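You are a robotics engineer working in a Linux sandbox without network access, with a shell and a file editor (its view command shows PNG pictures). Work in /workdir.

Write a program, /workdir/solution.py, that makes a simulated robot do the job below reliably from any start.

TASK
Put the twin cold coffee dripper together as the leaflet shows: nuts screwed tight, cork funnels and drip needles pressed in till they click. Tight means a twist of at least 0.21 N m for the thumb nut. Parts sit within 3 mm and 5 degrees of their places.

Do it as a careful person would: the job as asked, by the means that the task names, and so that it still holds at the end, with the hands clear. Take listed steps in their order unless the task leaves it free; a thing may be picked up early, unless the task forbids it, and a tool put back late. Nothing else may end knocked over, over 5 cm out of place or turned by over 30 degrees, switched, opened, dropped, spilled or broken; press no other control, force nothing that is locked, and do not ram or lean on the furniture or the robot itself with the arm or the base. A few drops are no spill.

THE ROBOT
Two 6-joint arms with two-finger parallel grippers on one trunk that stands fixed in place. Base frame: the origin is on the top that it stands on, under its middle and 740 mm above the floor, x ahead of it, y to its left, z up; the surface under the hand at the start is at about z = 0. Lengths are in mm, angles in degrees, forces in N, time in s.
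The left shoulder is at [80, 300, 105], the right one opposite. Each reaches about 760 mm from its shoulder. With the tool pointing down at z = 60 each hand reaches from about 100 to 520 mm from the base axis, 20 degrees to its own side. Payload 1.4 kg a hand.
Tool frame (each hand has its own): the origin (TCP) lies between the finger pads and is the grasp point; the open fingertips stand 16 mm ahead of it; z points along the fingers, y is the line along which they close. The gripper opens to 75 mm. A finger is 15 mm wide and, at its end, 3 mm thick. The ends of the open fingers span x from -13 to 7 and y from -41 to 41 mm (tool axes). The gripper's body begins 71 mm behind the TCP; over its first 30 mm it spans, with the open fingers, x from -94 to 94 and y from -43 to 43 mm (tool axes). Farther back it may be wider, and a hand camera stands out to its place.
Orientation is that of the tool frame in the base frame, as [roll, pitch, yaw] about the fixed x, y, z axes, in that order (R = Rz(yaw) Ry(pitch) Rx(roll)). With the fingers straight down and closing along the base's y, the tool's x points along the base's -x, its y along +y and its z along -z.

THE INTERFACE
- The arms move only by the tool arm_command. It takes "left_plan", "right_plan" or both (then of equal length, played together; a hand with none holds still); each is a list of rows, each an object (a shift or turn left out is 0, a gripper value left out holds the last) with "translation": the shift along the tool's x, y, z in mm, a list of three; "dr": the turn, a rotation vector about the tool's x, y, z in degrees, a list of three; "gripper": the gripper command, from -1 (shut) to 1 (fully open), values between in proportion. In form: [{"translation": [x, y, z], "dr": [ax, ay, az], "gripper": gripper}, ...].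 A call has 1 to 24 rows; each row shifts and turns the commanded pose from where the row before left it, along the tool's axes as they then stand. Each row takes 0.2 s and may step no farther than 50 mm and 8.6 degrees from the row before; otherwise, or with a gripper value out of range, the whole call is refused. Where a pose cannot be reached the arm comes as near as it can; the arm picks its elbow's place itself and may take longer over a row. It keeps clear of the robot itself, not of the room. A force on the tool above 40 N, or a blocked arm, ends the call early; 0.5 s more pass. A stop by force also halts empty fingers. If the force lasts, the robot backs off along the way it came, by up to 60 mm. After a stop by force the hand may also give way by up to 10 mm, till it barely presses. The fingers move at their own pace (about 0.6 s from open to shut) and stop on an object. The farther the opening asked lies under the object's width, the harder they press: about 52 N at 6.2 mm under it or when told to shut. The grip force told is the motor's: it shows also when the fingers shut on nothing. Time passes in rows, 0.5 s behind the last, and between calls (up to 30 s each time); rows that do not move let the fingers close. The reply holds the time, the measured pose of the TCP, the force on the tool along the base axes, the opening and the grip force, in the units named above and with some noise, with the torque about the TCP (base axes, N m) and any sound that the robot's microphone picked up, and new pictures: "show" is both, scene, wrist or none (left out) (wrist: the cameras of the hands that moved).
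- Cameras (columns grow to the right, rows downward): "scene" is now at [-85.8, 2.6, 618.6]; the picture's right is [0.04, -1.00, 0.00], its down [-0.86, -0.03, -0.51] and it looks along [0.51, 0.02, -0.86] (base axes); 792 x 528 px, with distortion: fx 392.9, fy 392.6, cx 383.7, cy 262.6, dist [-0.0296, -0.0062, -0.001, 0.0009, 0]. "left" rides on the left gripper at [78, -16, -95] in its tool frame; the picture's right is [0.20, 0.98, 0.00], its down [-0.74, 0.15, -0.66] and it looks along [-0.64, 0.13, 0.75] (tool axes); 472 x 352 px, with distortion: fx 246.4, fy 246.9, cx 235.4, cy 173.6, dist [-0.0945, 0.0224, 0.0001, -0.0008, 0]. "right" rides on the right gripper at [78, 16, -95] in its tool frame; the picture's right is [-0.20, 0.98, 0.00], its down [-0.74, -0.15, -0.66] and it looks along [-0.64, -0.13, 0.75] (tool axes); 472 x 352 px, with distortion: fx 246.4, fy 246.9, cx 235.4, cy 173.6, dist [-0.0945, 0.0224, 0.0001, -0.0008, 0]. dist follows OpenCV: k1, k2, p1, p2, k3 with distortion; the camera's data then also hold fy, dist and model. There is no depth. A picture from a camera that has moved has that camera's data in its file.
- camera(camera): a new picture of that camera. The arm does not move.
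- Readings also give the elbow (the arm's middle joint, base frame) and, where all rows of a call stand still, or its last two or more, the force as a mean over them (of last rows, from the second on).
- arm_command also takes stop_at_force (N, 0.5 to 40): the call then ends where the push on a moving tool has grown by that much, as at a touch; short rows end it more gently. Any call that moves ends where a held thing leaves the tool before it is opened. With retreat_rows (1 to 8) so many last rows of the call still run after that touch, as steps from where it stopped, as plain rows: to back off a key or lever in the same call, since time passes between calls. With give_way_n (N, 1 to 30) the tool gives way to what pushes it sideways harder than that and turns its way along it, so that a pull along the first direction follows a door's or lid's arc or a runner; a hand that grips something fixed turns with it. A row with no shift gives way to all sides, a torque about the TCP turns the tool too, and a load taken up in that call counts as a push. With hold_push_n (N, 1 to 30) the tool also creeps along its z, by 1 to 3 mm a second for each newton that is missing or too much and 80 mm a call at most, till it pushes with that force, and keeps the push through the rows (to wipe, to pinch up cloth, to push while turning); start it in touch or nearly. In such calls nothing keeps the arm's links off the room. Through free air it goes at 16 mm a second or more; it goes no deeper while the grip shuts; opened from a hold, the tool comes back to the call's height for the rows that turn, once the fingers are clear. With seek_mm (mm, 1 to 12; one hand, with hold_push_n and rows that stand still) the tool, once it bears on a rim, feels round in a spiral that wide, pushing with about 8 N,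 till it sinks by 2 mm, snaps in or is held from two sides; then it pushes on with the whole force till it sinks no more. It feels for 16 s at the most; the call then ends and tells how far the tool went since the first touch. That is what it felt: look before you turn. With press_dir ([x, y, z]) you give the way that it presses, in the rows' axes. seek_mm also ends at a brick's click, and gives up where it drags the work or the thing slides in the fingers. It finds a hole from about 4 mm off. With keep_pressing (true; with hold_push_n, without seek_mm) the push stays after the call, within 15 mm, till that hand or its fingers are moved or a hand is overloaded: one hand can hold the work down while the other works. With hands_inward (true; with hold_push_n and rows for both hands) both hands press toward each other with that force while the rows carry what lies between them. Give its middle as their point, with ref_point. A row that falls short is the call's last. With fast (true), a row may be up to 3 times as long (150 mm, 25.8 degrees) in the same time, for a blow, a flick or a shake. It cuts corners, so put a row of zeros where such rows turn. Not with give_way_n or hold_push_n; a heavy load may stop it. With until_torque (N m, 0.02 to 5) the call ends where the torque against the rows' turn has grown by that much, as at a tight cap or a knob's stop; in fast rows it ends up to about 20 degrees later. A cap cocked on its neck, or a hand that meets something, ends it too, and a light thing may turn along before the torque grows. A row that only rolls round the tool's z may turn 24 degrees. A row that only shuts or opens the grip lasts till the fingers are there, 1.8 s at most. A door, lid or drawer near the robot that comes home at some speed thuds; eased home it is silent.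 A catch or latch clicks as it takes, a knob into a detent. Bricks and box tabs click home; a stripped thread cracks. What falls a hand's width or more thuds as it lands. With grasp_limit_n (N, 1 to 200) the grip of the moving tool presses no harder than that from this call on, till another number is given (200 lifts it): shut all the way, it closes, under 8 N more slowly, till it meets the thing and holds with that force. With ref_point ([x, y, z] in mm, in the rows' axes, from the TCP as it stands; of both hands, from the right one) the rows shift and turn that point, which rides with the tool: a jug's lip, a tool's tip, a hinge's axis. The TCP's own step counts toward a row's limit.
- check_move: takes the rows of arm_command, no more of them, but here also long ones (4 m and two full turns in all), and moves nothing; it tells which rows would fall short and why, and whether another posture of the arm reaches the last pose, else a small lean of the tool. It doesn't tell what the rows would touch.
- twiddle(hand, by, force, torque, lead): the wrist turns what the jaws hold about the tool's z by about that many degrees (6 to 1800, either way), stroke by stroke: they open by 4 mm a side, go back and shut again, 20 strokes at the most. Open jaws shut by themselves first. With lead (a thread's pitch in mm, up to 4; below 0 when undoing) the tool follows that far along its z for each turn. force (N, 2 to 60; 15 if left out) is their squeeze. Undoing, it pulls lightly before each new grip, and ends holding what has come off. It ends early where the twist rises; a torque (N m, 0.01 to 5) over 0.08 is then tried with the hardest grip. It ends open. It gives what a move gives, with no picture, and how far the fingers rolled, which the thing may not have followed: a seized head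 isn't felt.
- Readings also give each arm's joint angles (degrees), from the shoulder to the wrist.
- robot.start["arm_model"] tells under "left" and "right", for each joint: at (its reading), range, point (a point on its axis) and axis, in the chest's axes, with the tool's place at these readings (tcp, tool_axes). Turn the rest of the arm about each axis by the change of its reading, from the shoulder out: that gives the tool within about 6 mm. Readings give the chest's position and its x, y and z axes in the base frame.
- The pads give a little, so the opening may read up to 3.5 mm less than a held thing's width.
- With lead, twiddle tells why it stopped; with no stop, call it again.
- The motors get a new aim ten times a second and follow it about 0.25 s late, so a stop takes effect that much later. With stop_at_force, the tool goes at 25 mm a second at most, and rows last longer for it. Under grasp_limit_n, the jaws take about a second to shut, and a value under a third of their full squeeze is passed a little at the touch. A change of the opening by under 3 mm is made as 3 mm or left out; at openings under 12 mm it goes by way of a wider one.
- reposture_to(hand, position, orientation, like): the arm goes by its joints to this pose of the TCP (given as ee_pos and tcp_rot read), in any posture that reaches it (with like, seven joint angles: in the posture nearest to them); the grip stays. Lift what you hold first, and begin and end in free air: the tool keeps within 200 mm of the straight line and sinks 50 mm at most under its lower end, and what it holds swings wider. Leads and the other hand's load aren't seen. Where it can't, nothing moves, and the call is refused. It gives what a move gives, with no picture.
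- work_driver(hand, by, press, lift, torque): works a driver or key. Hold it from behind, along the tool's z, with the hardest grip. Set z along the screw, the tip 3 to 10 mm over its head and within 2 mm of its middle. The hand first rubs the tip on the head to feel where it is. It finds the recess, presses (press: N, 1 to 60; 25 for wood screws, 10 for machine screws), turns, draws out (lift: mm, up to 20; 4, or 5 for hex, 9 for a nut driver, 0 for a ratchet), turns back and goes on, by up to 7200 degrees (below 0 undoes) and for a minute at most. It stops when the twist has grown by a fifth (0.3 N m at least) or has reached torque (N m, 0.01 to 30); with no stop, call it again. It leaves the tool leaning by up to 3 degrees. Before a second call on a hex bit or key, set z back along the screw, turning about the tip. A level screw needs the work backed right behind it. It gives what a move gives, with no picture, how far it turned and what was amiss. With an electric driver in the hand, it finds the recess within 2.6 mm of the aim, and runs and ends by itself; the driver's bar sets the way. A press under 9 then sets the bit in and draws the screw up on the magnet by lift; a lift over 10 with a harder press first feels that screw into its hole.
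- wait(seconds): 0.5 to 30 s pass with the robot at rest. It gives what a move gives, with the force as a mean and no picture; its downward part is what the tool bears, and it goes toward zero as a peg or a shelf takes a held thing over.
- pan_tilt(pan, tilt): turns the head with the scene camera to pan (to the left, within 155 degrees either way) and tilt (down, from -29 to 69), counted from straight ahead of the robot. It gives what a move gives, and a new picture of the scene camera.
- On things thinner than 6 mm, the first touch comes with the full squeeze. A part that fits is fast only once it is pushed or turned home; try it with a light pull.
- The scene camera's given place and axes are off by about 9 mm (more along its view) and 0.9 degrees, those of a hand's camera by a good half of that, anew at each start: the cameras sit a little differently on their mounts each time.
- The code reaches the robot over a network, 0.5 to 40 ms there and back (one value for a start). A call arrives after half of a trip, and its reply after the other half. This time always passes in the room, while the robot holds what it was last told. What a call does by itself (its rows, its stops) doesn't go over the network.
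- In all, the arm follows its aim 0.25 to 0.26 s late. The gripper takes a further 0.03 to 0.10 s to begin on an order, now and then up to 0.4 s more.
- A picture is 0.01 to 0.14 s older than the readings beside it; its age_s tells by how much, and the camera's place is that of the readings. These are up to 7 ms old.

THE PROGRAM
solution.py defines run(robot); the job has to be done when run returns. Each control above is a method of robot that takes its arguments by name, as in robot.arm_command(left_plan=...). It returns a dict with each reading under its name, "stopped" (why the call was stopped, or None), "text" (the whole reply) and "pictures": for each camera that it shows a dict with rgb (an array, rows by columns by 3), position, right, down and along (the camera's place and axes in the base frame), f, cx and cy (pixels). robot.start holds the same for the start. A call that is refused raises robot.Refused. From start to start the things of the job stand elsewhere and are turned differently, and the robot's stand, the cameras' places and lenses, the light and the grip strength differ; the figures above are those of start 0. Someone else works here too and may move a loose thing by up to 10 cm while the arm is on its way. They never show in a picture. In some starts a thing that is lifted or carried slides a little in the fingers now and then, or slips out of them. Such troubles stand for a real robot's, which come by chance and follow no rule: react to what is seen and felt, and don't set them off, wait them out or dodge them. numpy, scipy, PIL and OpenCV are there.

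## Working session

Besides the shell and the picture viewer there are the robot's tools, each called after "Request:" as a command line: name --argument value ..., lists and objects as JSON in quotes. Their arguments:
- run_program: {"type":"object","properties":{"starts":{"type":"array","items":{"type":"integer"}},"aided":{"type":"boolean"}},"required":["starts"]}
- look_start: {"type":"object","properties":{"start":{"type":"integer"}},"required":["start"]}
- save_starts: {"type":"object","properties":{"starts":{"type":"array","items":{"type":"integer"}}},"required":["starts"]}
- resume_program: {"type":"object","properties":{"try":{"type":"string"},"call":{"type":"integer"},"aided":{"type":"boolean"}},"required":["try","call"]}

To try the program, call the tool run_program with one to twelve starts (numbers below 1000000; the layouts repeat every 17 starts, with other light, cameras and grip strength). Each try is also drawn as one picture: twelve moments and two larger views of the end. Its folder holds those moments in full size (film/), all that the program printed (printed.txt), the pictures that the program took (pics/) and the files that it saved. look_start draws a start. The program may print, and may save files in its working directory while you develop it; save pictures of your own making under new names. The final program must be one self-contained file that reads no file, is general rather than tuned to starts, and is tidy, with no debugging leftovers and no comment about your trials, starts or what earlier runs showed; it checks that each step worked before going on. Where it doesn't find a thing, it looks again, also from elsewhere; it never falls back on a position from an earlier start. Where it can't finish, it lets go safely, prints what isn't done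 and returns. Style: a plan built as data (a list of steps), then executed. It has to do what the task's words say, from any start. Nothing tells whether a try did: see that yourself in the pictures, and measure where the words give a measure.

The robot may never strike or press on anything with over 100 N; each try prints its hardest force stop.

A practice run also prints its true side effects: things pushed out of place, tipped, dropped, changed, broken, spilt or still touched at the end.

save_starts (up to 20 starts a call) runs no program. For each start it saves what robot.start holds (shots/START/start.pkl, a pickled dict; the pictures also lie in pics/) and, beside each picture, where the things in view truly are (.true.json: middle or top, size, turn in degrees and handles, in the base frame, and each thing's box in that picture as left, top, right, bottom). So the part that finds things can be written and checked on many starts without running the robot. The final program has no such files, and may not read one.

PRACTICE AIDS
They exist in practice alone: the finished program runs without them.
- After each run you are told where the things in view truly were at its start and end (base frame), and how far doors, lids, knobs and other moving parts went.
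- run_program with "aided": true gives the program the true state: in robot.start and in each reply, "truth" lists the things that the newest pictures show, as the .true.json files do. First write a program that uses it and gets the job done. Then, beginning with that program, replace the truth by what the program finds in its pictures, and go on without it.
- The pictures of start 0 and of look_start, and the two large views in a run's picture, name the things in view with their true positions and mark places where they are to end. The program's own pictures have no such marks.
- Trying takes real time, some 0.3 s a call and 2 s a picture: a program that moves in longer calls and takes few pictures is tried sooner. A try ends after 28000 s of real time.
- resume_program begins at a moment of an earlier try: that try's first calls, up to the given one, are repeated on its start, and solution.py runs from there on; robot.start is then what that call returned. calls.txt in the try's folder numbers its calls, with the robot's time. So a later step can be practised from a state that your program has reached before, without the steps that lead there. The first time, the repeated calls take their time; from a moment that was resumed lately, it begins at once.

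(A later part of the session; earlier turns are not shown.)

```bash
cd /workdir; cat src/d_arm.py
```

```text
# ---------------------------------------------------------------------------
# The arms
# ---------------------------------------------------------------------------
class Trouble(Exception):
    """A step did not go as planned."""


FULL_OPENING = 75.0
JOINT_FRICTION = np.array([0.2, 0.45, 0.35, 0.5, 0.4, 0.45])  # degrees by which a joint trails its aim
JOINT_LEVER = np.radians([450, 450, 400, 260, 200, 100])  # mm that the hand moves for a degree
JOINT_FLEX = np.array([0, 0.06, 0.04, 0.7, 0.7, 0])  # degrees per N m that the motors do not see
TRAVEL_POSTURE = np.array([0.0, -30.0, 90.0, 78.0, 0.0, 0.0])

# The left hand's camera and fingers in its tool frame; the right hand is their mirror image.
CAMERA_MOUNT = shift(77.85, -16.15, -95.2)
CAMERA_MOUNT[:3, :3] = Rotation.from_matrix([[0.2028, -0.7388, -0.6426], [0.9792, 0.1535, 0.1326], [0, -0.6561, 0.7546]]).as_matrix()
FINGER_HULL = np.array([[5.5, 0, 16.5], [5.5, 3, 16.5], [5.7, 7.7, -12], [6, 25, -52], [6, 25, -74], [-60, 25, -64],
                        [-60, 3, -46], [-8.5, 3, 12.5], [-8.5, 0, 12.5], [-60, 0, -46], [-60, 0, -64], [6, 0, -64]])
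FINGER_OUTLINES = {
    -1: [[(5.4, -2.8, 16.15), (5.7, -7.65, -11.8), (5.85, -25.2, -54.2), (6.1, -25, -62.1), (-59.7, -24.8, -62.4)],
         [(5.4, -2.8, 16.15), (3.8, -0.3, 17.5), (-9.3, 0.3, 10.6), (-60, -3.1, -46.2)]],
    1: [[(4.5, 0.3, 15.85), (5.2, 3, 16.2), (5.5, 7.7, -11.5), (4.9, 23.8, -48.5), (3.5, 25.4, -73.85)],
        [(4.5, 0.3, 15.85), (-6.7, -0.4, 13.7), (-52.1, 2, -37.55)],
        [(6.7, -34.7, -64.4), (7.15, -22.8, -64.4)], [(-2.2, -35.5, -64.3), (-20, -35.3, -63.9)]],
}
LINK_BALLS = {
    1: [(0, 0, z, 46) for z in (0, 40, 80, 125, 170, 215, 264)],
    2: [(-40, 0, 40, 44)] + [(-60, 0, z, 36) for z in (85, 125, 165, 205)],
    3: [(0, 0, 0, 42), (0, 0, 40, 42)],
    5: [(0, 0, 0, 42), (0, 0, 40, 40)],
}
HAND_BALLS = [(x, y, -82, 21) for x in (-76, -44, -12) for y in (-26, 0, 26)]


def polyline(corners, spacing):
    return np.vstack([segment(a, b, spacing) for a, b in zip(corners, corners[1:])])


@dataclass(eq=False)
class Fingers:
    """The outline of a hand's own fingers, as a thing that edges can be fitted to."""
    lines: np.ndarray
    pose: np.ndarray
    foot = np.zeros(3)

    def edges(self, eye, spacing):
        return apply(self.pose, self.lines[:, :3]), self.lines[:, 3:] @ self.pose[:3, :3].T


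class Arm:
    """One arm: where its hand truly is, given what the motors read, and how to move it."""

    # Joint offsets, shift and tilt of the arm's foot, joint flex beyond the usual, shift of the hand.
    ERROR_SPREAD = np.array([0.5, 0.5, 0.5, 4, 4, 4, 8, 8, 5, 0.4, 0.4, 0.4, 0.04, 0.04, 0.3, 0.3, 3, 3, 3])

    def __init__(self, robot, name):
        self.robot, self.name, self.side = robot, name, SIDES[name]
        self.mount = np.diag([1.0, self.side, 1.0, 1.0]) @ CAMERA_MOUNT @ np.diag([self.side, 1.0, 1.0, 1.0])
        self.errors = np.zeros(len(self.ERROR_SPREAD))
        self.load = None
        self.grip = None  # pose of the load in the tool frame
        self.bias = np.zeros(6)  # by how much the aim has to lead for the joints to arrive
        self.clicked = False
        self.read(robot.start)
        self.aim = self.joints

    # -- where the hand is --------------------------------------------------

    def read(self, reply):
        tool = shift(*reply[f"{self.name}_ee_pos"])
        tool[:3, :3] = Rotation.from_euler("xyz", reply[f"{self.name}_tcp_rot"], degrees=True).as_matrix()
        self.joints = inverse_kinematics(tool, self.side)
        self.opening = reply[f"{self.name}_grip_width"]
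        self.reply = reply
        self.clicked |= "snap" in str(reply.get("heard"))
        if self.load:
            self.load.pose = self.tool() @ self.grip
        return reply

    def footing(self):
        return nudge(self.errors[6:12], np.array([LINKS[0][0, 3], self.side * ARM_SPACING, 0]))

    def camera(self, joints):
        return self.tool(joints) @ self.mount

    def misreading(self, joints):
        """By how much the joints truly stand beyond their readings."""
        return self.errors[:6] + (JOINT_FLEX + np.r_[0, self.errors[12:16], 0]) * weight_torques(joints)

    def links(self, joints):
        footing = self.footing()
        links = [footing @ pose for pose in link_poses(joints + self.misreading(joints), self.side)]
        return links[:6] + [links[6] @ shift(*self.errors[16:])]

    def tool(self, joints=None):
        return self.links(self.joints if joints is None else joints)[-1]

    def joints_for(self, tool):
        joints = inverse_kinematics(inv(self.footing()) @ tool @ shift(*-self.errors[16:]), self.side)
        return joints - self.misreading(joints - self.misreading(joints))

    def jacobian(self, joints, point):
        """Shift of a point (mm) and turn (degrees) of the hand for a degree of each joint."""
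        links = self.links(joints)
        axes = np.array([link[:3, axis] for link, axis in zip(links, JOINT_AXES)])
        levers = point - np.array([link[:3, 3] for link in links[:6]])
        return np.c_[np.radians(np.cross(axes, levers)), axes].T

    def finger_points(self, corners, sign, opening):
        return (np.asarray(corners, float) + [0, sign * opening / 2, 0]) * [1, self.side, 1]

    def body_balls(self):
        """Balls (x, y, z, radius) that cover the whole arm as it stands."""
        links, hand = self.links(self.joints), self.hand_balls(self.opening)
        parts = [(links[link], np.array(balls, float)) for link, balls in LINK_BALLS.items()] + [(links[6], hand[hand[:, 3] > 0])]
        parts.append((links[6], np.array([(x, y, z, 30) for x, z in ((-5, -8), (-20, -45)) for y in (-35, 35)], float)))
        parts.append((links[0], np.array([(0, 0, 25, 44), (8, 0, 65, 48)], float)))
        return np.vstack([np.c_[apply(pose, balls[:, :3]), balls[:, 3]] for pose, balls in parts])

    def hand_balls(self, opening):
        """Balls (x, y, z, radius) in the tool frame that cover the gripper and its camera."""
        outline = np.vstack([FINGER_HULL, polyline([*FINGER_HULL, FINGER_HULL[0]], 7)[:, :3]])
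        fingers = np.vstack([self.finger_points(outline * [1, sign, 1], sign, opening) for sign in (1, -1)])
        stalk = np.linspace(self.mount[:3, 3], [0, 0, -110], 5)
        return np.vstack([np.c_[fingers, np.zeros(len(fingers))], HAND_BALLS, np.c_[stalk, [16, 9, 9, 9, 9]]])

    # -- pictures -------------------------------------------------------------

    def view(self, reply=None):
        """The hand camera's picture, from the given reply or newly taken, with the fingers masked."""
        reply = reply or self.robot.camera(camera=self.name)
        view = View(reply["pictures"][self.name], self)
        view.pose = self.mount
        for sign in (1, -1):
            view.mask_hull(self.finger_points(FINGER_HULL * [1, sign, 1], sign, self.opening), 2)
        view.mask_hull(np.array([(x, y, z) for x in (-70, 7) for y in (-60, 60) for z in (-70, -74)], float), 3)
        view.reading, view.pose = self.joints, self.camera(self.joints)
        return view

    def find_camera_mount(self, reply):
        """Fit the camera's place on the hand to the outline of the open fingers; tells whether that worked."""
        lines = np.vstack([polyline(self.finger_points(corners, sign, self.opening), 2.0)
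                           for sign, outlines in FINGER_OUTLINES.items() for corners in outlines])
        view, fingers = View(reply["pictures"][self.name]), Fingers(lines, np.eye(4))
        view.pose = self.mount
        align(view, [fingers], [], self.mount, [5, 5, 5, 0.4, 0.4, 0.4], (4, 3, 2, 2, 1.5, 1.5), search=True)
        found = view.agreement(fingers, [])[0] > 0.75
        if found:
            self.mount = inv(fingers.pose) @ self.mount
        return found

    # -- moving ---------------------------------------------------------------

    def follow(self, waypoints, opening=None, rest=1, pace=1.0, **options):
        """Send the joints' aim through the waypoints. Returns the last reply."""
        aims = [self.aim]
        for waypoint in waypoints:
            start, count = aims[-1], 1
            while not fits_rows(link_poses(np.linspace(start, waypoint, count + 1), self.side)[-1], pace):
                count += 1 + count // 8
            aims += list(np.linspace(start, waypoint, count + 1)[1:])
        return self.send(aims[1:] + [aims[-1]] * rest, {} if opening is None else {0: opening}, **options)

    def send(self, aims, openings, show="none", **options):
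        """Send one row for each aim of the joints; openings maps the number of a row to the opening asked from there on."""
        poses = link_poses(np.array([self.aim, *aims]), self.side)[-1]
        steps = inv(poses[:-1]) @ poses[1:]
        rows = [{"translation": step[:3, 3].tolist(), "dr": spin.tolist()} for step, spin in zip(steps, rotation_vector(steps))]
        for number, opening in openings.items():
            rows[number]["gripper"] = float(np.clip(2 * opening / FULL_OPENING - 1, -1, 1))
        for first in range(0, len(rows), 24):
            last = min(first + 24, len(rows))
            reply = self.command(rows[first:last], show=show if last == len(rows) else "none", **options)
            self.aim = aims[last - 1]
        return reply

    def command(self, rows, **options):
        reply = self.read(self.robot.arm_command(**{f"{self.name}_plan": rows}, **options))
        if reply["stopped"] or "out of reach" in reply["text"]:
            raise Trouble(f"the {self.name} arm was stopped: {reply['stopped'] or 'out of reach'}")
        return reply

    def resync(self, joints=None):
        """Give the arm an absolute aim, which rows alone cannot."""
        joints = self.joints if joints is None else joints
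        pose = link_poses(joints, self.side)[-1]
        angles = Rotation.from_matrix(pose[:3, :3]).as_euler("xyz", degrees=True)
        self.read(self.robot.reposture_to(hand=self.name, position=pose[:3, 3].tolist(), orientation=angles.tolist()))
        self.aim = joints

    def glide(self, tools, rest=0, **options):
        """Move through nearby tool poses, one row each."""
        joints = self.joints_for(np.array(tools))
        if joint_margin(joints).min() < -3:
            raise Trouble(f"the {self.name} arm does not reach there")
        return self.follow(np.clip(joints + self.bias, JOINT_RANGE[:, 0] + 0.2, JOINT_RANGE[:, 1] - 0.2), rest=rest, **options)

    def learn_bias(self, tool, gain):
        self.bias = np.clip(self.bias + gain * (self.joints_for(tool) - self.joints), -3, 3)

    def settle(self, tool, tolerance=1.5):
        """Creep up on a tool pose in free air."""
        for _ in range(3):
            error = self.tool()[:3, 3] - tool[:3, 3]
            if norm(error / [1, 1, 1.5]) < tolerance:
                return
            self.learn_bias(tool, 0.8)
            self.glide([tool])


class Head:
    """The scene camera on its mast."""

    ERROR_SPREAD = np.array([6, 6, 8, 0.5, 0.5, 0.5])  # shift and tilt of the camera on its mount

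    def __init__(self, robot, arms):
        self.robot, self.arms = robot, arms
        self.errors = np.zeros(6)

    def camera(self, told):
        return told @ nudge(self.errors)

    def view(self, reply):
        view = View(reply["pictures"]["scene"], self)
        view.pose = self.camera(view.reading)
        for arm in self.arms:
            view.mask_balls(arm.body_balls() + [0, 0, 0, 8])
        return view

    def look(self, pan, tilt=55.0):
        return self.view(self.robot.pan_tilt(pan=float(np.clip(pan, -80, 80)), tilt=tilt))


def fits_rows(poses, pace):
    steps = inv(poses[:-1]) @ poses[1:]
    return norm(steps[:, :3, 3], axis=1).max() <= 45 * pace and norm(rotation_vector(steps), axis=1).max() <= 8 * pace


# ---------------------------------------------------------------------------
# Keeping clear of things
# ---------------------------------------------------------------------------
ROBOT_BODY = [Thing("mast", standing(-40, 0), Shape([Round(52, 0, 700)]), False)] + [
    Thing("arm foot", standing(60, side * ARM_SPACING), Shape([Round(60, 0, 150), Block(38, 102, 0, 8)]), False) for side in (1, -1)]
SELF_GAP = 12.0  # the robot refuses to come nearer than this to its own upper arm
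CLOSE_BONUS = 8.0
TRAVEL_FLOOR = 85.0  # hand and load travel so high that, with room to spare, they pass over any loose part


def gaps(points, radii, obstacles):
    """For each of a stack of point sets, the smallest gap to the obstacles, up to 60 mm."""
    gap = np.full(len(points), 60.0)
    for thing in obstacles:
        near = thing.near(points, 60 + radii)
        if near.any():
            distance = np.full(near.shape, np.inf)
            distance[near] = thing.distance(points[near])
            gap = np.minimum(gap, (distance - radii).min(1))
    return gap


class Clearance:
    """Tells how far an arm in given postures, with what it carries, stays from everything else.

    The hand is meant to come close to the table and to the things in `close`, so its gaps to those
    count for more. The load is not checked against its mates.
    """

    def __init__(self, arm, obstacles, opening, cargo=None, close=(), mates=(), floor=-CLOSE_BONUS):
        self.arm, self.close, self.mates, self.floor = arm, list(close), mates, floor
        self.obstacles = [thing for thing in obstacles if thing not in close]
        self.hand = arm.hand_balls(opening)
        self.cargo = cargo

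    def __call__(self, joints):
        flat = np.reshape(joints, (-1, 6))
        usable = joint_margin(flat) > 0
        gap = np.full(len(flat), -99.0)
        if usable.any():
            gap[usable] = self.smallest_gaps(self.arm.links(flat[usable]))
        return gap.reshape(np.shape(joints)[:-1])

    def smallest_gaps(self, links):
        def carried(link, points):
            return points[:, :3] @ links[link][:, :3, :3].transpose(0, 2, 1) + links[link][:, None, :3, 3]

        balls = {link: np.array(found, float) for link, found in LINK_BALLS.items()}
        limbs = np.concatenate([carried(link, found) for link, found in balls.items()], 1)
        limb_radii, upper = np.concatenate([found[:, 3] for found in balls.values()]), len(balls[1])
        hand, radii = carried(6, self.hand), self.hand[:, 3]
        found = [gaps(hand, radii, self.obstacles + ROBOT_BODY), gaps(hand, radii, self.close) + CLOSE_BONUS,
                 (hand[..., 2] - radii).min(1) - self.floor, (limbs[:, upper:, 2] - limb_radii[upper:]).min(1) - self.floor,
                 gaps(limbs[:, 2:upper], limb_radii[2:upper], self.obstacles + self.close + ROBOT_BODY[:1]),
                 gaps(limbs[:, upper:], limb_radii[upper:], self.obstacles + self.close + ROBOT_BODY)]
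        if self.cargo is not None:
            cargo = carried(6, self.cargo)
            found.append(gaps(cargo, 0.0, [thing for thing in self.obstacles + self.close if thing not in self.mates] + ROBOT_BODY))
            if self.floor > 0:
                found.append(cargo[..., 2].min(1) - self.floor)
            hand, radii = np.concatenate([hand, cargo], 1), np.r_[radii, np.zeros(len(self.cargo))]
        along = links[1][:, None, :3, 2]
        offset = hand - links[1][:, None, :3, 3]
        beside = offset - along * np.clip((offset * along).sum(-1, keepdims=True), 0, LINKS[2][2, 3])
        found.append((norm(beside, axis=-1) - radii).min(1) - limb_radii[0] - SELF_GAP)
        return np.min(found, 0)


def travel(a, b):
    return norm((np.asarray(a) - b) * JOINT_LEVER, axis=-1)


def find_route(start, goal, clearance, room=28.0):
    """Waypoints from one posture to another that keep room around the arm, less near both ends."""
    start_gap, goal_gap = clearance(np.array([start, goal])) - 1.5

    def free(a, b):
        path = np.linspace(a, b, int(travel(a, b) / 14) + 2)
        needed = np.minimum(room, np.minimum(start_gap + 0.12 * travel(path, start), goal_gap + 0.12 * travel(path, goal)))
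        return all((clearance(path[k::3]) >= needed[k::3]).all() for k in range(min(3, len(path))))

    if free(start, goal):
        return [goal]
    random = np.random.default_rng(0)
    raised = [np.r_[end[0], TRAVEL_POSTURE[1:]] for end in (start, goal)]
    vias = [end + share * (high - end) for share in (0.25, 0.5, 1.0) for end, high in zip((start, goal), raised)]
    vias[4:4] = [(start + goal) / 2 + share * ((raised[0] + raised[1]) - (start + goal)) / 2 for share in (0.3, 0.6)]
    trees = [[[start]], [[goal]]]
    for attempt in range(250):
        if attempt < len(vias):
            via = vias[attempt]
        else:
            ends = random.permutation([start, goal, *raised])
            via = ends[0] + random.uniform(0, 0.7) * (ends[1] - ends[0]) + random.normal(0, [12, 10, 10, 12, 10, 15])
        if clearance(via) < min(room, start_gap + 0.12 * travel(via, start), goal_gap + 0.12 * travel(via, goal)):
            continue
        branches = []
        for tree in trees:
            nearest = sorted(tree, key=lambda branch: travel(branch[-1], via) + 40 * len(branch))[:3]
            branch = next((branch for branch in nearest if free(branch[-1], via)), None)
            if branch:
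                tree.append(branch + [via])
                branches.append(branch)
        if len(branches) == 2:
            return (branches[0] + [via] + branches[1][::-1])[1:]
    if room > 10:
        return find_route(start, goal, clearance, room / 2)
    raise Trouble("no free way for the arm")
```

```bash
cd /workdir; cat src/e_finding.py src/f_survey.py
```

```text
# ---------------------------------------------------------------------------
# Finding things in a picture by their colour and their edges
# ---------------------------------------------------------------------------
def ring(radius, *heights):
    return np.array([(radius * np.cos(a), radius * np.sin(a), z) for z in heights for a in np.arange(0, 2 * np.pi, 0.9)])


def strips(x, y, z):
    return np.array([(a, b, z) for a in (-x, x) for b in np.linspace(-y, y, 4)], float)


@dataclass(frozen=True)
class Look:
    """Points on a thing, and the colour that they show in the terms of View.colours()."""
    probes: np.ndarray
    colour: tuple
    spread: tuple
    brass: bool = False


BRASS_GLINT = (0.45, 0.08, 0.45), (0.25, 0.12, 0.25)
LOOKS = {
    "base": Look(strips(42, 132, 24), (-0.41, -0.01, -0.01), (0.15, 0.03, 0.03)),
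    "shelf": Look(strips(24, 122, 10), (-0.38, 0.24, 0.17), (0.25, 0.07, 0.08)),
    "leg rack": Look(strips(28, 25, 18), (-0.20, 0.27, 0.44), (0.30, 0.06, 0.12)),
    "needle rack": Look(strips(9, 38, 24), (-0.17, 0.27, 0.43), (0.30, 0.06, 0.12)),
    "leg": Look(ring(4, 35, 95), (-1.05, 0.32, 0.30), (0.45, 0.09, 0.10)),
    "needle": Look(ring(2, 78), (-0.90, 1.17, 0.14), (0.50, 0.35, 0.20)),
    "tank": Look(ring(18, 25, 75), (-0.75, -0.33, -0.29), (0.35, 0.12, 0.12)),
    "cork": Look(ring(19, 15), (0.07, 0.235, 0.435), (0.25, 0.05, 0.07)),
    "filter": Look(ring(16, 3), (-0.30, 0.23, 0.82), (0.35, 0.07, 0.25), brass=True),
    "nut": Look(ring(8, 15), (-0.20, 0.22, 0.87), (0.55, 0.08, 0.22), brass=True),
    "lid": Look(ring(19, 15), (-0.88, 0.02, 0.0), (0.35, 0.05, 0.05)),
    "cup": Look(ring(17, 30, 55), (-0.30, 0.008, 0.01), (0.70, 0.025, 0.035)),
    "flask": Look(ring(16, 12, 50), (-0.17, -0.038, 0.03), (0.25, 0.02, 0.025)),
}


def likeness(colours, kind):
    look = LOOKS[kind]
    shades = [(look.colour, look.spread)] + [BRASS_GLINT] * look.brass
    return np.exp(-0.5 * np.min([(((colours - np.float32(mean)) / np.float32(spread)) ** 2).sum(-1) for mean, spread in shades], 0))


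def candidates(view, tint, kind, stance, places, tiles):
    """The best place in each tile of the picture for a thing in one stance, as (score, pose)."""
    probes = apply(stance, LOOKS[kind].probes)
    keep = np.flatnonzero(sum(sample(tint, view.project(places + probe)) for probe in probes[::3]) > 0.25 * len(probes[::3]))
    colour = sample(tint, view.project(places[keep, None] + probes)).mean(1)
    keep, colour = keep[colour > 0.3], colour[colour > 0.3]
    found = []
    for tile in np.unique(tiles[keep]):
        here = tiles[keep] == tile
        spots = places[keep[here]]
        middle = spots.mean(0)
        thing = Thing(kind, shift(*middle) @ stance)
        spacing = max(thing.shape.extent / 14, 4 * norm(middle - view.eye) / view.focal[0])
        points, directions = thing.edges(view.eye, spacing)
        scores = view.fit_of(points + (spots - middle)[:, None], view.normals(points, directions)) * np.sqrt(colour[here])
        found.append((scores.max(), shift(*spots[scores.argmax()]) @ stance))
    return found


def refit(view, tint, thing, others, spread=4.0):
    """Move a thing onto its edges, and tell from 0 to 1 how well the picture bears it out; None if too little of it shows."""
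    others = [other for other in others if other is not thing and not other.shape.clear]
    probes = LOOKS[thing.kind].probes
    shown = view.unhidden(apply(thing.pose, probes), others)
    if shown.mean() < 0.4 or len(view.visible_edges(thing, others)[0]) < 12:
        return None
    level = thing.foot[2]
    align(view, [thing], others, shift(*thing.foot), [spread, spread, spread * thing.shape.extent / 60, 0, 0, 3 * (not thing.shape.round)],
          (4, 3, 2, 1.5), search=spread > 4)
    credit = view.bears_out(thing, others) * sample(tint, view.project(apply(thing.pose, probes[shown]))).mean() ** 0.25
    sight = apply(thing.pose, probes.mean(0)) - view.eye
    thing.pose = shift(*sight * (level - thing.foot[2]) / min(sight[2], -50)) @ thing.pose
    return credit


def find(view, colours, kind, stances, wanted, others, most=6):
    """Things of a kind that the picture shows where wanted(places) holds, best first, as (credit, thing)."""
    view, tint, pixels = view.suited_to(kind), likeness(colours, kind), view.pixel_grid(2)
    found = []
    for stance in stances:
        middle = apply(stance, LOOKS[kind].probes.mean(0))
        places = view.on_level(pixels, middle[2]) - middle
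        keep = on_table(places)
        keep[keep] = wanted(places[keep]) & view.shows(places[keep] + middle)
        found += candidates(view, tint, kind, stance, places[keep], (pixels[keep] // 48) @ [1, 100])
    things = []
    for score, pose in sorted(found, key=lambda item: -item[0]):
        if len(things) < most and all(norm(pose[:3, 3] - thing.foot) > 15 for thing in things):
            things.append(Thing(kind, pose))
    return sorted([(refit(view, tint, thing, others) or 0.0, thing) for thing in things], key=lambda item: -item[0])


# ---------------------------------------------------------------------------
# What stands where
# ---------------------------------------------------------------------------
# Things that lie ready in a fixed arrangement: the height at which each stands, and what it holds.
FIXTURES = {
    "base": (0, []),
    "shelf": (12, []),
    "leg rack": (0, [("leg", shift(0, side * 50, 4)) for side in (1, -1)]),
    "needle rack": (0, [("needle", shift(0, side * 28, 8)) for side in (1, -1)]),
}
LOOSE_KINDS = ("tank", "cork", "filter", "lid", "flask", "cup", "nut")
SURE = {"cup": 0.46, "flask": 0.28, "tank": 0.42}  # credit from which a find counts, where it is less than usual
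VIEW_WOBBLE = [0.6, 0.6, 0.6, 0.12, 0.12, 0.12]  # how far one view may be from what its carrier tells


def sure(kind):
    return SURE.get(kind, 0.58)


def vacant(places, things, gap):
    """Which places on the table are at least so far from the things."""
    free = np.ones(len(places), bool)
    for thing in things:
        free &= thing.distance(places * [1, 1, 0] + UP * (thing.foot[2] + 0.6 * thing.shape.height)) > gap
    return free


def fit_together(views, things, carriers, reaches, move_things=True):
    """Fit the errors of the cameras' carriers, and the places of the things, to all the views at once."""
    poses = [thing.pose for thing in things]
    freedoms = [[15, 15] + [2] * (not thing.shape.round) for thing in things] if move_things else []
    spreads = [carrier.ERROR_SPREAD for carrier in carriers] + [VIEW_WOBBLE] * len(views) + freedoms
    ends = np.cumsum([len(spread) for spread in spreads])
    last = [None] * len(spreads)

    def assign(values):
        parts = np.split(values, ends[:-1])
        changed = [not np.array_equal(part, old) for part, old in zip(parts, last)]
        last[:] = parts
        for carrier, errors in zip(carriers, parts):
            carrier.errors = errors
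        for k, view in enumerate(views, len(carriers)):
            if changed[k] or any(changed[:len(carriers)]):
                view.pose = view.carrier.camera(view.reading) @ nudge(parts[k])
        for k, (thing, pose, _) in enumerate(zip(things, poses, freedoms), len(carriers) + len(views)):
            if changed[k]:
                thing.pose = pose @ standing(*parts[k][:2], 0, *parts[k][2:])

    start = np.zeros(ends[-1])
    start[:ends[len(carriers) - 1]] = np.concatenate([carrier.errors for carrier in carriers])
    pairs = [(view, thing) for view in views for thing in things if len(view.visible_edges(thing, things)[0]) > 10]
    if pairs:
        adjust(pairs, things, assign, np.concatenate(spreads), reaches, start)


def overall_agreement(view, things):
    """The share of all the things' edges that a view bears out."""
    shares, counts = np.transpose([view.agreement(thing, things) for thing in things])
    return shares @ counts / max(counts.sum(), 150)


def locate_camera(view, things, target, spread):
    """Correct the pose of a view by the things that it shows, which lie around a target."""
    poses = [thing.pose for thing in things]
    frame = shift(*target - view.eye) @ view.pose
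    step, _ = align(view, things, things, frame, spread, (5, 4, 3, 2), search=True)
    for thing, pose in zip(things, poses):
        thing.pose = pose
    view.pose = inv(frame @ nudge(step) @ inv(frame)) @ view.pose


def calibrate(arm, views):
    """Set an arm's errors so that they explain where its camera was found to be."""
    def misfit(errors):
        arm.errors = errors
        offs = [difference(view.pose, arm.camera(view.reading), view.eye + 300 * view.pose[:3, 2]) for view in views]
        return np.r_[(np.array(offs) / [2, 2, 2, 0.5, 0.5, 0.5]).ravel(), errors / arm.ERROR_SPREAD]

    arm.errors = least_squares(misfit, arm.errors, max_nfev=8).x


def bare_table(view, things):
    """Which pixels show nothing but the table, and which tell nothing because something known is in front."""
    light, red, blue = cv2.split(cv2.GaussianBlur(view.colours(things), (0, 0), 1.5))
    odd = (np.abs(red) > 0.04) | (np.abs(blue) > 0.05) | (blue - red > 0.04) | (light < -0.7) | (light > 0.4)
    odd |= norm(cv2.GaussianBlur(view.grain, (0, 0), 1.0), axis=2) > 0.5
    known = copy(view)
    known.masked = view.masked.copy()
    for thing in things + ROBOT_BODY[1:]:
        known.mask_hull(apply(thing.pose, thing.shape.surface), 7)
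    covered = known.masked > 0
    wide = cv2.morphologyEx(np.uint8(~odd | covered), cv2.MORPH_OPEN, cv2.getStructuringElement(cv2.MORPH_ELLIPSE, (15, 15)))
    return (cv2.dilate(wide * ~covered, np.ones((5, 5))) > 0) & ~covered, covered


class Clutter:
    """Whatever else stands on the table: columns on the places that are not bare, as high as they could be."""

    CELL, CORNER, COUNT = 10.0, np.array([0.0, -900.0, 0.0]), (86, 181, 46)
    TALLEST = 190.0  # in the working area; behind it the leaflets rise higher, leaning back
    BACK, SLOPE = 510.0, 2.2

    def __init__(self, views, things):
        points = self.CORNER + self.CELL * np.moveaxis(np.indices(self.COUNT), 0, -1)
        clear, seen = np.zeros((2, *self.COUNT), bool)
        for view in views:
            bare, covered = bare_table(view, things)
            pixels, shown = view.project(points), view.shows(points)
            clear |= shown & (sample(np.float32(bare), pixels) > 0.5)
            seen |= shown & (sample(np.float32(covered), pixels) < 0.5)
        x, height = points[:, :1, :1, 0], points[..., 2]
        taken = ndimage.binary_opening(seen[..., 0] & ~clear[..., 0] & (x[..., 0] > 50), np.ones((3, 3)))
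        taken |= ndimage.binary_closing(taken, np.ones((1, 14))) & ~clear[..., 0] & (x[..., 0] > self.BACK)
        possible = taken[..., None] & ~clear & (height <= np.where(x > self.BACK, self.SLOPE * (x - self.BACK), self.TALLEST))
        solid = np.cumsum(possible[..., ::-1], -1)[..., ::-1] > 0
        self.field = self.CELL * (ndimage.distance_transform_edt(~solid) - ndimage.distance_transform_edt(solid))

    def near(self, points, reach):
        return points[..., 0] > 0

    def distance(self, points):
        index = np.moveaxis((points - self.CORNER) / self.CELL, -1, 0)
        return ndimage.map_coordinates(self.field, index, order=1, mode="nearest") - self.CELL / 2


class World:
    """The things on the table, as far as they have been seen."""

    def __init__(self):
        self.things = []
        self.hints = []  # (credit, thing) for places that deserve a closer look
        self.overviews = []  # scene views from before anything was touched
        self.first_seen = []  # the things as they stood when they were found
        self.clutter = None

    def of_kind(self, kind):
        return [thing for thing in self.things if thing.kind == kind]

    @property
    def base(self):
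        return self.of_kind("base")[0]

    def missing(self):
        return [kind for kind in LOOSE_KINDS if len(self.of_kind(kind)) < 2]

    def near_base(self, places, reach=500):
        return np.abs(apply(inv(self.base.pose), places)[..., 1]) < reach

    def add(self, thing):
        self.things.append(thing)
        self.first_seen.append(thing if thing.kind in FIXTURES else copy(thing))

    def lose(self, thing):
        DEV("lost", thing.kind, thing.foot)
        self.things.remove(thing)
        self.hints.append((2.0, thing))

    def map_clutter(self):
        self.first_seen = [copy(thing) for thing in self.first_seen]
        self.clutter = Clutter(self.overviews, self.first_seen)

    def find_fixtures(self, view):
        """Add the fixtures that a scene view shows; tells whether all are known now."""
        colours = view.colours(self.things)
        for kind, (z, contents) in FIXTURES.items():
            if self.of_kind(kind):
                continue
            if kind == "base":
                yaws, wanted = np.arange(-45, 46, 3.0), on_table
            else:
                yaws = yaw_of(self.base.pose) + np.arange(-24, 25, 3.0)
                wanted = lambda places: self.near_base(places) & vacant(places, self.things, 15)
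            finds = find(view, colours, kind, [standing(0, 0, z, yaw) for yaw in yaws], wanted, self.things, most=3)
            DEV("fixture", kind, [(score, thing.foot) for score, thing in finds])
            if not finds or finds[0][0] < 0.5:
                return False
            fixture = finds[0][1]
            for thing in [fixture] + [Thing(name, fixture.pose @ place) for name, place in contents]:
                self.add(thing)
            fit_together([view], self.things, [view.carrier], (3, 2, 1.5))
        return True

    def find_missing(self, view, strictness=1.0):
        """Add the loose things that a view shows and that are not known yet."""
        colours = view.colours(self.things) if self.missing() else None
        for kind in self.missing():
            wanted = lambda places: self.near_base(places) & vacant(places, self.things + ROBOT_BODY, 12)
            for score, thing in find(view, colours, kind, [np.eye(4)], wanted, self.things):
                if not vacant(thing.foot[None], self.things, 12)[0]:
                    continue
                if score > strictness * sure(kind) and kind in self.missing():
                    DEV("found", kind, thing.foot, score)
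                    self.add(thing)
                elif score > 0.65 * sure(kind):
                    self.hints.append((score / sure(kind), thing))

    def review(self, view, things):
        """Bring the places of things up to date with a view, and lose those that are gone."""
        colours = view.colours(self.things)
        for thing in things:
            trial = copy(thing)
            others = [other for other in self.things if other is not thing]
            if view.unhidden(apply(thing.pose, LOOKS[thing.kind].probes), others).mean() < 0.7:
                continue
            credit = refit(view.suited_to(thing.kind), likeness(colours, thing.kind), trial, others, spread=6)
            DEV("review", thing.kind, thing.foot, trial.foot - thing.foot, credit)
            if credit is not None and credit > 0.6 * sure(thing.kind):
                thing.pose = trial.pose
            elif credit is not None and credit < 0.4 * sure(thing.kind) and thing.kind in LOOSE_KINDS:
                self.lose(thing)

    def next_look(self, kinds, views):
        """Where to look for missing things: at the best hint, or where the views show least of the table."""
        self.hints = [(credit, thing) for credit, thing in self.hints if vacant(thing.foot[None], self.things, 12)[0]]
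        wanted = [hint for hint in self.hints if hint[1].kind in kinds]
        if wanted:
            place = max(wanted, key=lambda hint: hint[0])[1].foot
            self.hints = [hint for hint in self.hints if norm(hint[1].foot - place) > 40]
            return place
        places = np.array([(x, y, 10) for x in range(30, 700, 20) for y in range(-780, 781, 20)], float)
        places = places[self.near_base(places, 420) & vacant(places, self.things + ROBOT_BODY, 20)]
        looks = sum(view.unhidden(places, self.things) * min(1, 450 / norm(view.eye - places, axis=1).min()) for view in views)
        need = np.exp(-3.0 * looks) * np.where(self.clutter.distance(places) > -25, 1, 0.02)
        return places[(np.exp(-norm(places[:, None] - places, axis=2) / 60) @ need).argmax()]
```

```bash
cd /workdir; cat src/g_grasping.py src/h_plan.py; cat dev/build.py dev/lib.py dev/data.py dev/t5.py dev/t6.py dev/harness.py
```

```text
# ---------------------------------------------------------------------------
# Choosing the arm, and the way it holds a part
# ---------------------------------------------------------------------------
ANY_HEADING = tuple(range(-180, 180, 10))


@dataclass(frozen=True)
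class Hold:
    """How the fingers take a kind of part."""
    height: float  # of the pads on the part
    depth: float  # of that place beyond the TCP
    width: float
    opening: float  # before and after the grip
    lift: float  # how far the part comes straight up from where it lay
    leans: tuple  # of the fingers, the best first
    headings: tuple = ANY_HEADING

    def tool(self, heading, lean):
        """The tool's pose in the part's frame."""
        return tool_pose((0, 0, self.height), heading, lean) @ shift(1.5, 0, -self.depth)


HOLDS = {
    "flask": Hold(60, 4, 53.5, 75, 30, (15, 22, 8, 30, 38, 45, 52)),
    "cork": Hold(12, 10, 54.5, 75, 25, (10, 4, 16, 22, 28, 34, 39)),
    "leg": Hold(102, 4, 15.5, 40, 22, (30, 24, 36, 18, 42, 48), (0, 180)),
    "shelf": Hold(5, 10, 57.5, 75, 25, (25, 30, 20, 15, 10, 35), (-90, 90)),
    "nut": Hold(11, 10, 26.5, 46, 25, (22, 16, 28, 10, 34, 39)),
    "cup": Hold(56, 4, 53.5, 75, 30, (28, 22, 35, 16, 42, 50)),
    "filter": Hold(54, 9, 11, 34, 25, (35, 28, 42, 22, 50)),
    "tank": Hold(62, 4, 55.5, 75, 25, (35, 42, 28, 50)),
    "needle": Hold(81, 9, 11, 34, 30, (50, 46, 54, 58, 62)),
    "lid": Hold(13, 10, 54.5, 75, 25, (42, 39, 45, 36)),
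}


def raised(pose, height):
    return shift(z=height) @ pose


def way_up(arm, tools, lift, top):
    """Postures that lead up from a stack of tool poses: straight up by the lift, then back along the fingers to a height.

    Where the arm does not reach that as it stands, the hand leans further out or in on the way.
    """
    lifted = raised(tools, lift)
    outward = turn(Z, np.degrees(np.arctan2(lifted[..., 1, 3] - arm.side * ARM_SPACING, lifted[..., 0, 3] - LINKS[0][0, 3])))
    end = np.full(tools.shape[:-2] + (6,), np.nan)
    for extra in (0, 10, -10, 20, -20, 30):
        high = lifted.copy()
        high[..., :3, :3] = (outward @ turn(Y, -extra) @ inv(outward) @ lifted)[..., :3, :3]
        back = np.maximum(top - high[..., 2, 3], 25) / np.maximum(-high[..., 2, 2], 0.5)
        high[..., :3, 3] -= back[..., None] * high[..., :3, 2]
        joints = arm.joints_for(high)
        end = np.where((np.isnan(end[..., 0]) & (joint_margin(joints) > 3))[..., None], joints, end)
    straight = [arm.joints_for(raised(tools, height)) for height in np.linspace(0, lift, int(lift / 9) + 2)]
    return np.stack([*straight, *np.linspace(straight[-1], end, 6)[1:]], -2)


@dataclass(frozen=True)
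class Berth:
    """A pose at which a part is taken or left, and what surrounds it there."""
    kind: str
    pose: np.ndarray
    lift: float
    obstacles: list
    close: list = ()  # things that the fingers are meant to come close to
    mates: list = None  # things that the part may touch as it is put there; None where it is only taken

    @property
    def top(self):
        return TRAVEL_FLOOR + 25 + HOLDS[self.kind].height

    def merit(self, arm, headings, lean, clutter):
        """How good each heading is for an arm, and the postures on its way up from there; far below zero where it will not do."""
        hold = HOLDS[self.kind]
        tools = hold.tool(np.array(headings, float), lean)
        ways = way_up(arm, self.pose @ tools, self.lift, self.top)
        margin = joint_margin(ways).min(1)
        merits, usable = np.full(len(ways), -999.0), margin > 2.5
        if usable.any():
            cargo = None if self.mates is None else apply(inv(tools[0]), SHAPES[self.kind].surface)
            samples = ways[usable][:, [0, ways.shape[1] - 6, -4, -1]]
            gap = Clearance(arm, self.obstacles, hold.opening, cargo, self.close, self.mates or ())(samples).min(1)
            room = Clearance(arm, [clutter], hold.opening, floor=-100)(samples).min(1)
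            twist = np.abs(samples[:, 0, 4:]) @ [0.04, 0.03]
            merits[usable] = (np.minimum(margin[usable], 8) + np.minimum(gap, 14) + 0.3 * np.minimum(room, 25) + 0.4 * np.minimum(room, 0)
                              - twist - 100 * (gap < 4) - 100 * (room < -35))
        return merits, ways

    def best(self, arm, lean, clutter):
        """The best heading for an arm and a lean, with its merit."""
        headings = HOLDS[self.kind].headings
        merits, _ = self.merit(arm, headings, lean, clutter)
        return merits.max(), headings[merits.argmax()]


@dataclass(frozen=True)
class Carry:
    """One way to bring a part from one berth to another."""
    merit: float
    source: Berth
    target: Berth
    arm: Arm
    lean: float
    pick_heading: float
    place_heading: float


FULL_MERIT = 29.5  # of a berth that leaves nothing to be desired


def best_carry(sources, target, arms, clutter, leans=None):
    """The best way to bring one of the parts to the target, preferring the first arm; None where there is none."""
    leans = leans or HOLDS[target.kind].leans
    options = sorted((0.25 * abs(lean - leans[0]) + 3 * rank, rank, lean) for rank in range(len(arms)) for lean in leans)
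    best = None
    for cost, rank, lean in options:
        to_beat = best.merit + 2 if best else 0.0
        if 2 * FULL_MERIT - cost < to_beat:
            break
        place_merit, place_heading = target.best(arms[rank], lean, clutter)
        for source in sources if place_merit + FULL_MERIT - cost > to_beat else ():
            pick_merit, pick_heading = source.best(arms[rank], lean, clutter)
            merit = pick_merit + place_merit - cost
            if merit > (best.merit if best else 0.0):
                best = Carry(merit, source, target, arms[rank], lean, pick_heading, place_heading)
    return best


# ---------------------------------------------------------------------------
# The plan
# ---------------------------------------------------------------------------
@dataclass(frozen=True)
class Seat:
    """Where a kind of part goes, with heights counted from the table or, for the way in, from the seat."""
    places: tuple  # distances to the left of the base's middle
    height: float
    entry: float  # where the part meets the rim that it has to pass
    over: float  # from where it has to come straight down
    guides: tuple = ()  # kinds of parts that show where the seat is, as it has some play
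    stop: float = 0.0  # where the fingers let go, or begin to press
    press: bool = False


STATIONS, POSTS = (STATION, -STATION), (POST, -POST)
SEATS = {
    "flask": Seat(STATIONS, 19, 5, 5),
    "cork": Seat(STATIONS, 83.5, 7.5, 7.5, ("flask",), stop=6, press=True),
    "leg": Seat(POSTS, 8, 16, 16),
    "shelf": Seat((0.0,), 126, 26, 26),
    "nut": Seat(POSTS, 136, 16, 16, ("shelf", "leg"), stop=6),
    "cup": Seat(STATIONS, 118, 18, 18, ("shelf", "nut")),
    "filter": Seat(STATIONS, 140, 46, 46, ("shelf", "cup")),
    "tank": Seat(STATIONS, 179, 7, 21, ("shelf", "cup", "filter")),
    "needle": Seat(STATIONS, 212, 16, 62, ("cup", "tank"), press=True),
    "lid": Seat(STATIONS, 267, 34, 34, ("tank", "needle"), stop=5),
}


@dataclass(frozen=True)
class Step:
    action: str  # a method of Job
    kind: str
    place: float

    def __str__(self):
        side = "left " if self.place > 0 else "right " if self.place < 0 else ""
        return f"{self.action} the {side}{self.kind}"


def build_plan():
    """The steps in the order of the leaflet."""
    plan = []
    for kind, seat in SEATS.items():
        for place in seat.places:
            plan.append(Step("fit", kind, place))
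            if kind == "nut":
                plan.append(Step("tighten", kind, place))
    return plan
import glob,sys
out=''.join(open(f).read() for f in sorted(glob.glob('/workdir/src/[a-y]_*.py')))
out+=''.join('\n\n'+open(f).read() for f in sys.argv[1:]) if sys.argv[1:] else open('/workdir/src/z_main.py').read()
open('/workdir/solution.py','w').write(out);compile(out,'solution.py','exec');print(len(out.split('\n')),'lines')
import glob,pickle,sys,time,json,os
def DEV(*a): pass
for _f in sorted(glob.glob('/workdir/src/[a-y]_*.py')): exec(compile(open(_f).read(),_f,'exec'))
np.set_printoptions(precision=2,suppress=True,linewidth=200)
NAMES={'coffee flask':'flask','cork funnel':'cork','dripper leg':'leg','dripper shelf':'shelf','thumb nut':'nut','grounds cup':'cup','mesh filter':'filter','water tank':'tank','drip needle':'needle','tank lid':'lid'}
class Fake:
    def __init__(s,start): s.start=start
def draw(view,things,others=None,S=2,col=(0,255,0),img=None):
    if img is None: img=cv2.resize(view.rgb,None,fx=S,fy=S,interpolation=cv2.INTER_CUBIC)
    for t in things:
        P,_=view.visible_edges(t,things if others is None else others)
        for u in view.project(P): cv2.circle(img,tuple(np.round(((u+.5)*S-.5)*8).astype(int)),7,col,-1,cv2.LINE_AA,3)
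    return img
def save(f,img): cv2.imwrite(f,np.ascontiguousarray(img[...,::-1]))
def grid(ims,cols):
    h=max(i.shape[0] for i in ims);w=max(i.shape[1] for i in ims);M=np.zeros((h*((len(ims)+cols-1)//cols),w*cols,3),np.uint8)
    for k,i in enumerate(ims): M[k//cols*h:k//cols*h+i.shape[0],k%cols*w:k%cols*w+i.shape[1]]=i
    return M
exec(open('/workdir/dev/lib.py').read())
def logfile(s): return f"/workdir/runs/{'034' if s<9 else '035'}_start{s}/log.pkl"
def load(s):
    log=pickle.load(open(logfile(s),'rb'));T=[]
    for n,k,o in log:
        for t in o.get('truth',[]):
            kd=NAMES[t['name']];c=t['centre']
            if not any(x.kind==kd and norm(x.foot[:2]-c[:2])<5 for x in T): T.append(Thing(kd,standing(c[0],c[1],t['foot_top_z'][0])))
    y0=[t for t in T if t.kind=='shelf'][0].foot[1]
    fixed=[Thing('base',standing(370,y0)),Thing('leg rack',standing(490,y0)),Thing('needle rack',standing(230,y0-215))]
    if sum(t.kind=='needle' for t in T)<2: T=[t for t in T if t.kind!='needle']+[Thing('needle',standing(230,y0-d,8)) for d in(187,243)]
    return log,fixed+T,y0
def calibrated(s):
    "arms, head, world things (from surv pkl + truth for the rest), views"
    log,T,y0=load(s);d=pickle.load(open(f'/workdir/dev/surv{s}.pkl','rb'))
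    rb=Fake(log[0][2]);arms={h:Arm(rb,h) for h in SIDES};head=Head(rb,list(arms.values()));head.errors=d['head']
    for h,a in arms.items(): a.errors,a.mount=d['arms'][h]
    W=[Thing(k,p) for k,p in d['things']];G=W[0].pose@inv(T[0].pose)
    for t in T:
        t.pose=G@t.pose
        if not any(norm(x.foot[:2]-t.foot[:2])<15 and x.kind==t.kind for x in W): W=[x for x in W if x.kind not in LOOSE_KINDS or norm(x.foot[:2]-t.foot[:2])>15]+[t]
    V=[]
    for n,k,o in log[1:]:
        if 'left_ee_pos' in o:
            for a in arms.values(): a.read(o)
        if n in('camera','pan_tilt'): V.append(head.view(o))
        elif n=='arm_command':
            for h in o.get('pictures',{}): V.append(arms[h].view(o))
    return arms,head,W,V
exec(open('/workdir/dev/data.py').read())
for s in map(int,sys.argv[1:]):
    log,T,y0=load(s);rb=Fake(log[0][2]);arms={h:Arm(rb,h) for h in SIDES};head=Head(rb,list(arms.values()));t0=time.time()
    for a in arms.values(): assert a.find_camera_mount(rb.start)
    W=World();SV=[];V={h:[] for h in arms}
    for n,k,o in log[1:]:
        if 'left_ee_pos' in o:
            for a in arms.values(): a.read(o)
        if n in('camera','pan_tilt'): SV.append(head.view(o))
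        elif n=='arm_command':
            for h in o.get('pictures',{}): V[h].append(arms[h].view(o))
    v=SV[0];ok=W.find_fixtures(v);fit_together([v],W.things,[head],(3,2,1.5));W.find_missing(v);fit_together([v],W.things,[head],(3,2,1.5))
    ag=[]
    for h,a in arms.items():
        done=[]
        for w in V[h][:3]:
            w.pose=a.camera(w.reading);tg=W.base.foot+[0,0,20]
            locate_camera(w,W.things,tg,[9,9,6,1.5,1.5,1.5] if done else [26,26,14,4,4,4]);ag.append(overall_agreement(w,W.things))
            if ag[-1]>.3: done.append(w);calibrate(a,done)
        a.done=done
    VV=[v]+sum([a.done for a in arms.values()],[])
    fit_together(VV,W.things,[head,*arms.values()],(4,3,2,2,1.5,1.5))
    pickle.dump(dict(arms={h:(a.errors,a.mount) for h,a in arms.items()},head=head.errors,things=[(t.kind,t.pose) for t in W.things]),open(f'/workdir/dev/surv{s}.pkl','wb'))
    arms,head,TT,V=calibrated(s);F=[t for t in TT if t.kind not in LOOSE_KINDS]
    VV=[V[0]]+[x for h in arms for x in [y for y in V if y.carrier is arms[h]][:3]];C=[x.colours(TT) for x in VV];rows=[]
    for kind in LOOSE_KINDS:
        H=[]
        for x,c in zip(VV,C):
            for sc,t in find(x,c,kind,[np.eye(4)],lambda p:W.near_base(p)&vacant(p,F+ROBOT_BODY,12),F):
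                if sc>.25 and all(norm(t.foot-u.foot)>10 for u in H): H.append(t)
        SS=[(x.suited_to(kind),likeness(c,kind)) for x,c in zip(VV,C)]
        for t in H:
            true=any(u.kind==kind and norm(u.foot-t.foot)<8 for u in TT)
            cr=[refit(x,ti,copy(t),[u for u in TT if norm(u.foot-t.foot)>25],2) for x,ti in SS]
            rows.append((kind,true,t.foot[:2]-[0,y0],cr,[norm(x.eye-t.foot) for x in VV]))
    pickle.dump(rows,open(f'/workdir/dev/hints{s}.pkl','wb'));print(s,ok,W.missing(),np.array(ag),time.time()-t0,flush=True)
exec(open('/workdir/dev/data.py').read())
def true_clutter(b):
    B=lambda x0,x1,y0,y1,h:Thing('c',b@shift((x0+x1)/2-370,(y0+y1)/2,0),Shape([Block((x1-x0)/2,(y1-y0)/2,0,h)]))
    out=[B(336,452,388,486,122),B(355,445,405,487,165),B(226,426,-605,-410,35),B(220,330,430,700,45)]
    for y0,y1 in((-210,210),(-820,-393),(393,820)): out.append(Thing('c',b@shift(173,(y0+y1)/2,0)@turn(Y,35),Shape([Block(3,(y1-y0)/2,0,305)])))
    return out
for s in map(int,sys.argv[1:]):
    arms,head,TT,V=calibrated(s);t0=time.time();b=TT[0].pose;A=list(arms.values())
    C=Clutter([V[0],V[1 if TT[0].foot[1]>0 else 2]],TT);TC=true_clutter(b);done=[];out=[]
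    TT=[t for i,t in enumerate(TT) if not any(u.kind==t.kind and norm(u.foot-t.foot)<90 and t.kind=='tank' for u in TT[:i])]
    for st in build_plan():
        if st.action!='fit': continue
        k=st.kind;seat=SEATS[k];src=[t for t in TT if t.kind==k and t not in done]
        if not src: out.append(f'{k}:none');continue
        S=[Berth(k,t.pose,HOLDS[k].lift,TT,[t]) for t in src];pose=b@shift(0,st.place,seat.height)
        tg=Berth(k,raised(pose,seat.stop),seat.over+10-seat.stop,done+[t for t in TT if t not in done and t.kind!=k],[t for t in done if t.kind in seat.guides],done+TT[:1])
        c=best_carry(S,tg,A,C)
        if c is None:
            t=src[0];out.append(f'\n  {k}:FAIL{(t.foot[:2]-[0,b[1,3]]).round()}'+str([[round(max(B.best(a,l,C)[0] for l in HOLDS[k].leans)) for a in A] for B in(S[0],tg)])+'\n  ')
        else:
            t=c.source.close[0];A.sort(key=lambda a:a is not c.arm)
            w=c.source.merit(c.arm,[c.pick_heading],c.lean,C)[1][0];g=Clearance(c.arm,TC,HOLDS[k].opening,floor=-100)(w).min()
            out.append(f'{k[:3]}:{c.arm.name[0]}{c.lean}/{c.merit:.0f}'+(f'!{g:.0f}' if g<10 else ''))
        t.pose=pose;done.append(t)
    print(s,round(b[1,3]),' '.join(out),round(time.time()-t0),flush=True)
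import pickle,time,sys,os,traceback
np.set_printoptions(precision=2,suppress=True,linewidth=200)
NAMES={'coffee flask':'flask','cork funnel':'cork','dripper leg':'leg','dripper shelf':'shelf','thumb nut':'nut','grounds cup':'cup','mesh filter':'filter','water tank':'tank','drip needle':'needle','tank lid':'lid'}
class Log:
    def __init__(s,r): s.r=r; s.log=[('start',{},r.start)]; s.start=r.start; s.Refused=r.Refused; s.f=open('log.txt','w'); s.n=0
    def __getattr__(s,n):
        def f(**k):
            t=time.time();o=getattr(s.r,n)(**k); s.log.append((n,k,o)); s.n+=1
            h='left' if 'left_plan' in k or k.get('hand')=='left' or k.get('camera')=='left' else 'right'
            extra={a:b for a,b in o.items() if not a.startswith(('left_','right_','chest','head','text','truth','pictures','clock','left joints','right joints')) and b is not None}
            s.say(f"  #{s.n} {n} {h} t={o.get('clock')} real={time.time()-t:.1f} rows={len(k.get(h+'_plan',[]))} F={o.get(h+'_contact_force')} M={o.get(h+'_moment')} w={o.get(h+'_grip_width')} {extra or ''}")
            return o
        return f
    def say(s,*a): print(*a,file=s.f,flush=True)
    def save(s): pickle.dump(s.log,open('log.pkl','wb'))
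def draw(view,things,others=None,S=2,col=(0,255,0),img=None):
    if img is None: img=cv2.resize(view.rgb,None,fx=S,fy=S,interpolation=cv2.INTER_CUBIC)
    for t in things:
        P,_=view.visible_edges(t,things if others is None else others,5)
        for u in view.project(P): cv2.circle(img,tuple(np.round(((u+.5)*S-.5)*8).astype(int)),7,col,-1,cv2.LINE_AA,3)
    return img
def save(f,img): cv2.imwrite(f,np.ascontiguousarray(img[...,::-1]))
def truth_near(o,kind,p):
    c=[t for t in o.get('truth',[]) if NAMES[t['name']]==kind]
    if not c: return None
    t=min(c,key=lambda t:norm(np.array(t['centre'])-p));return t['centre'],t['foot_top_z'],t['yaw'],t['tilt']
```

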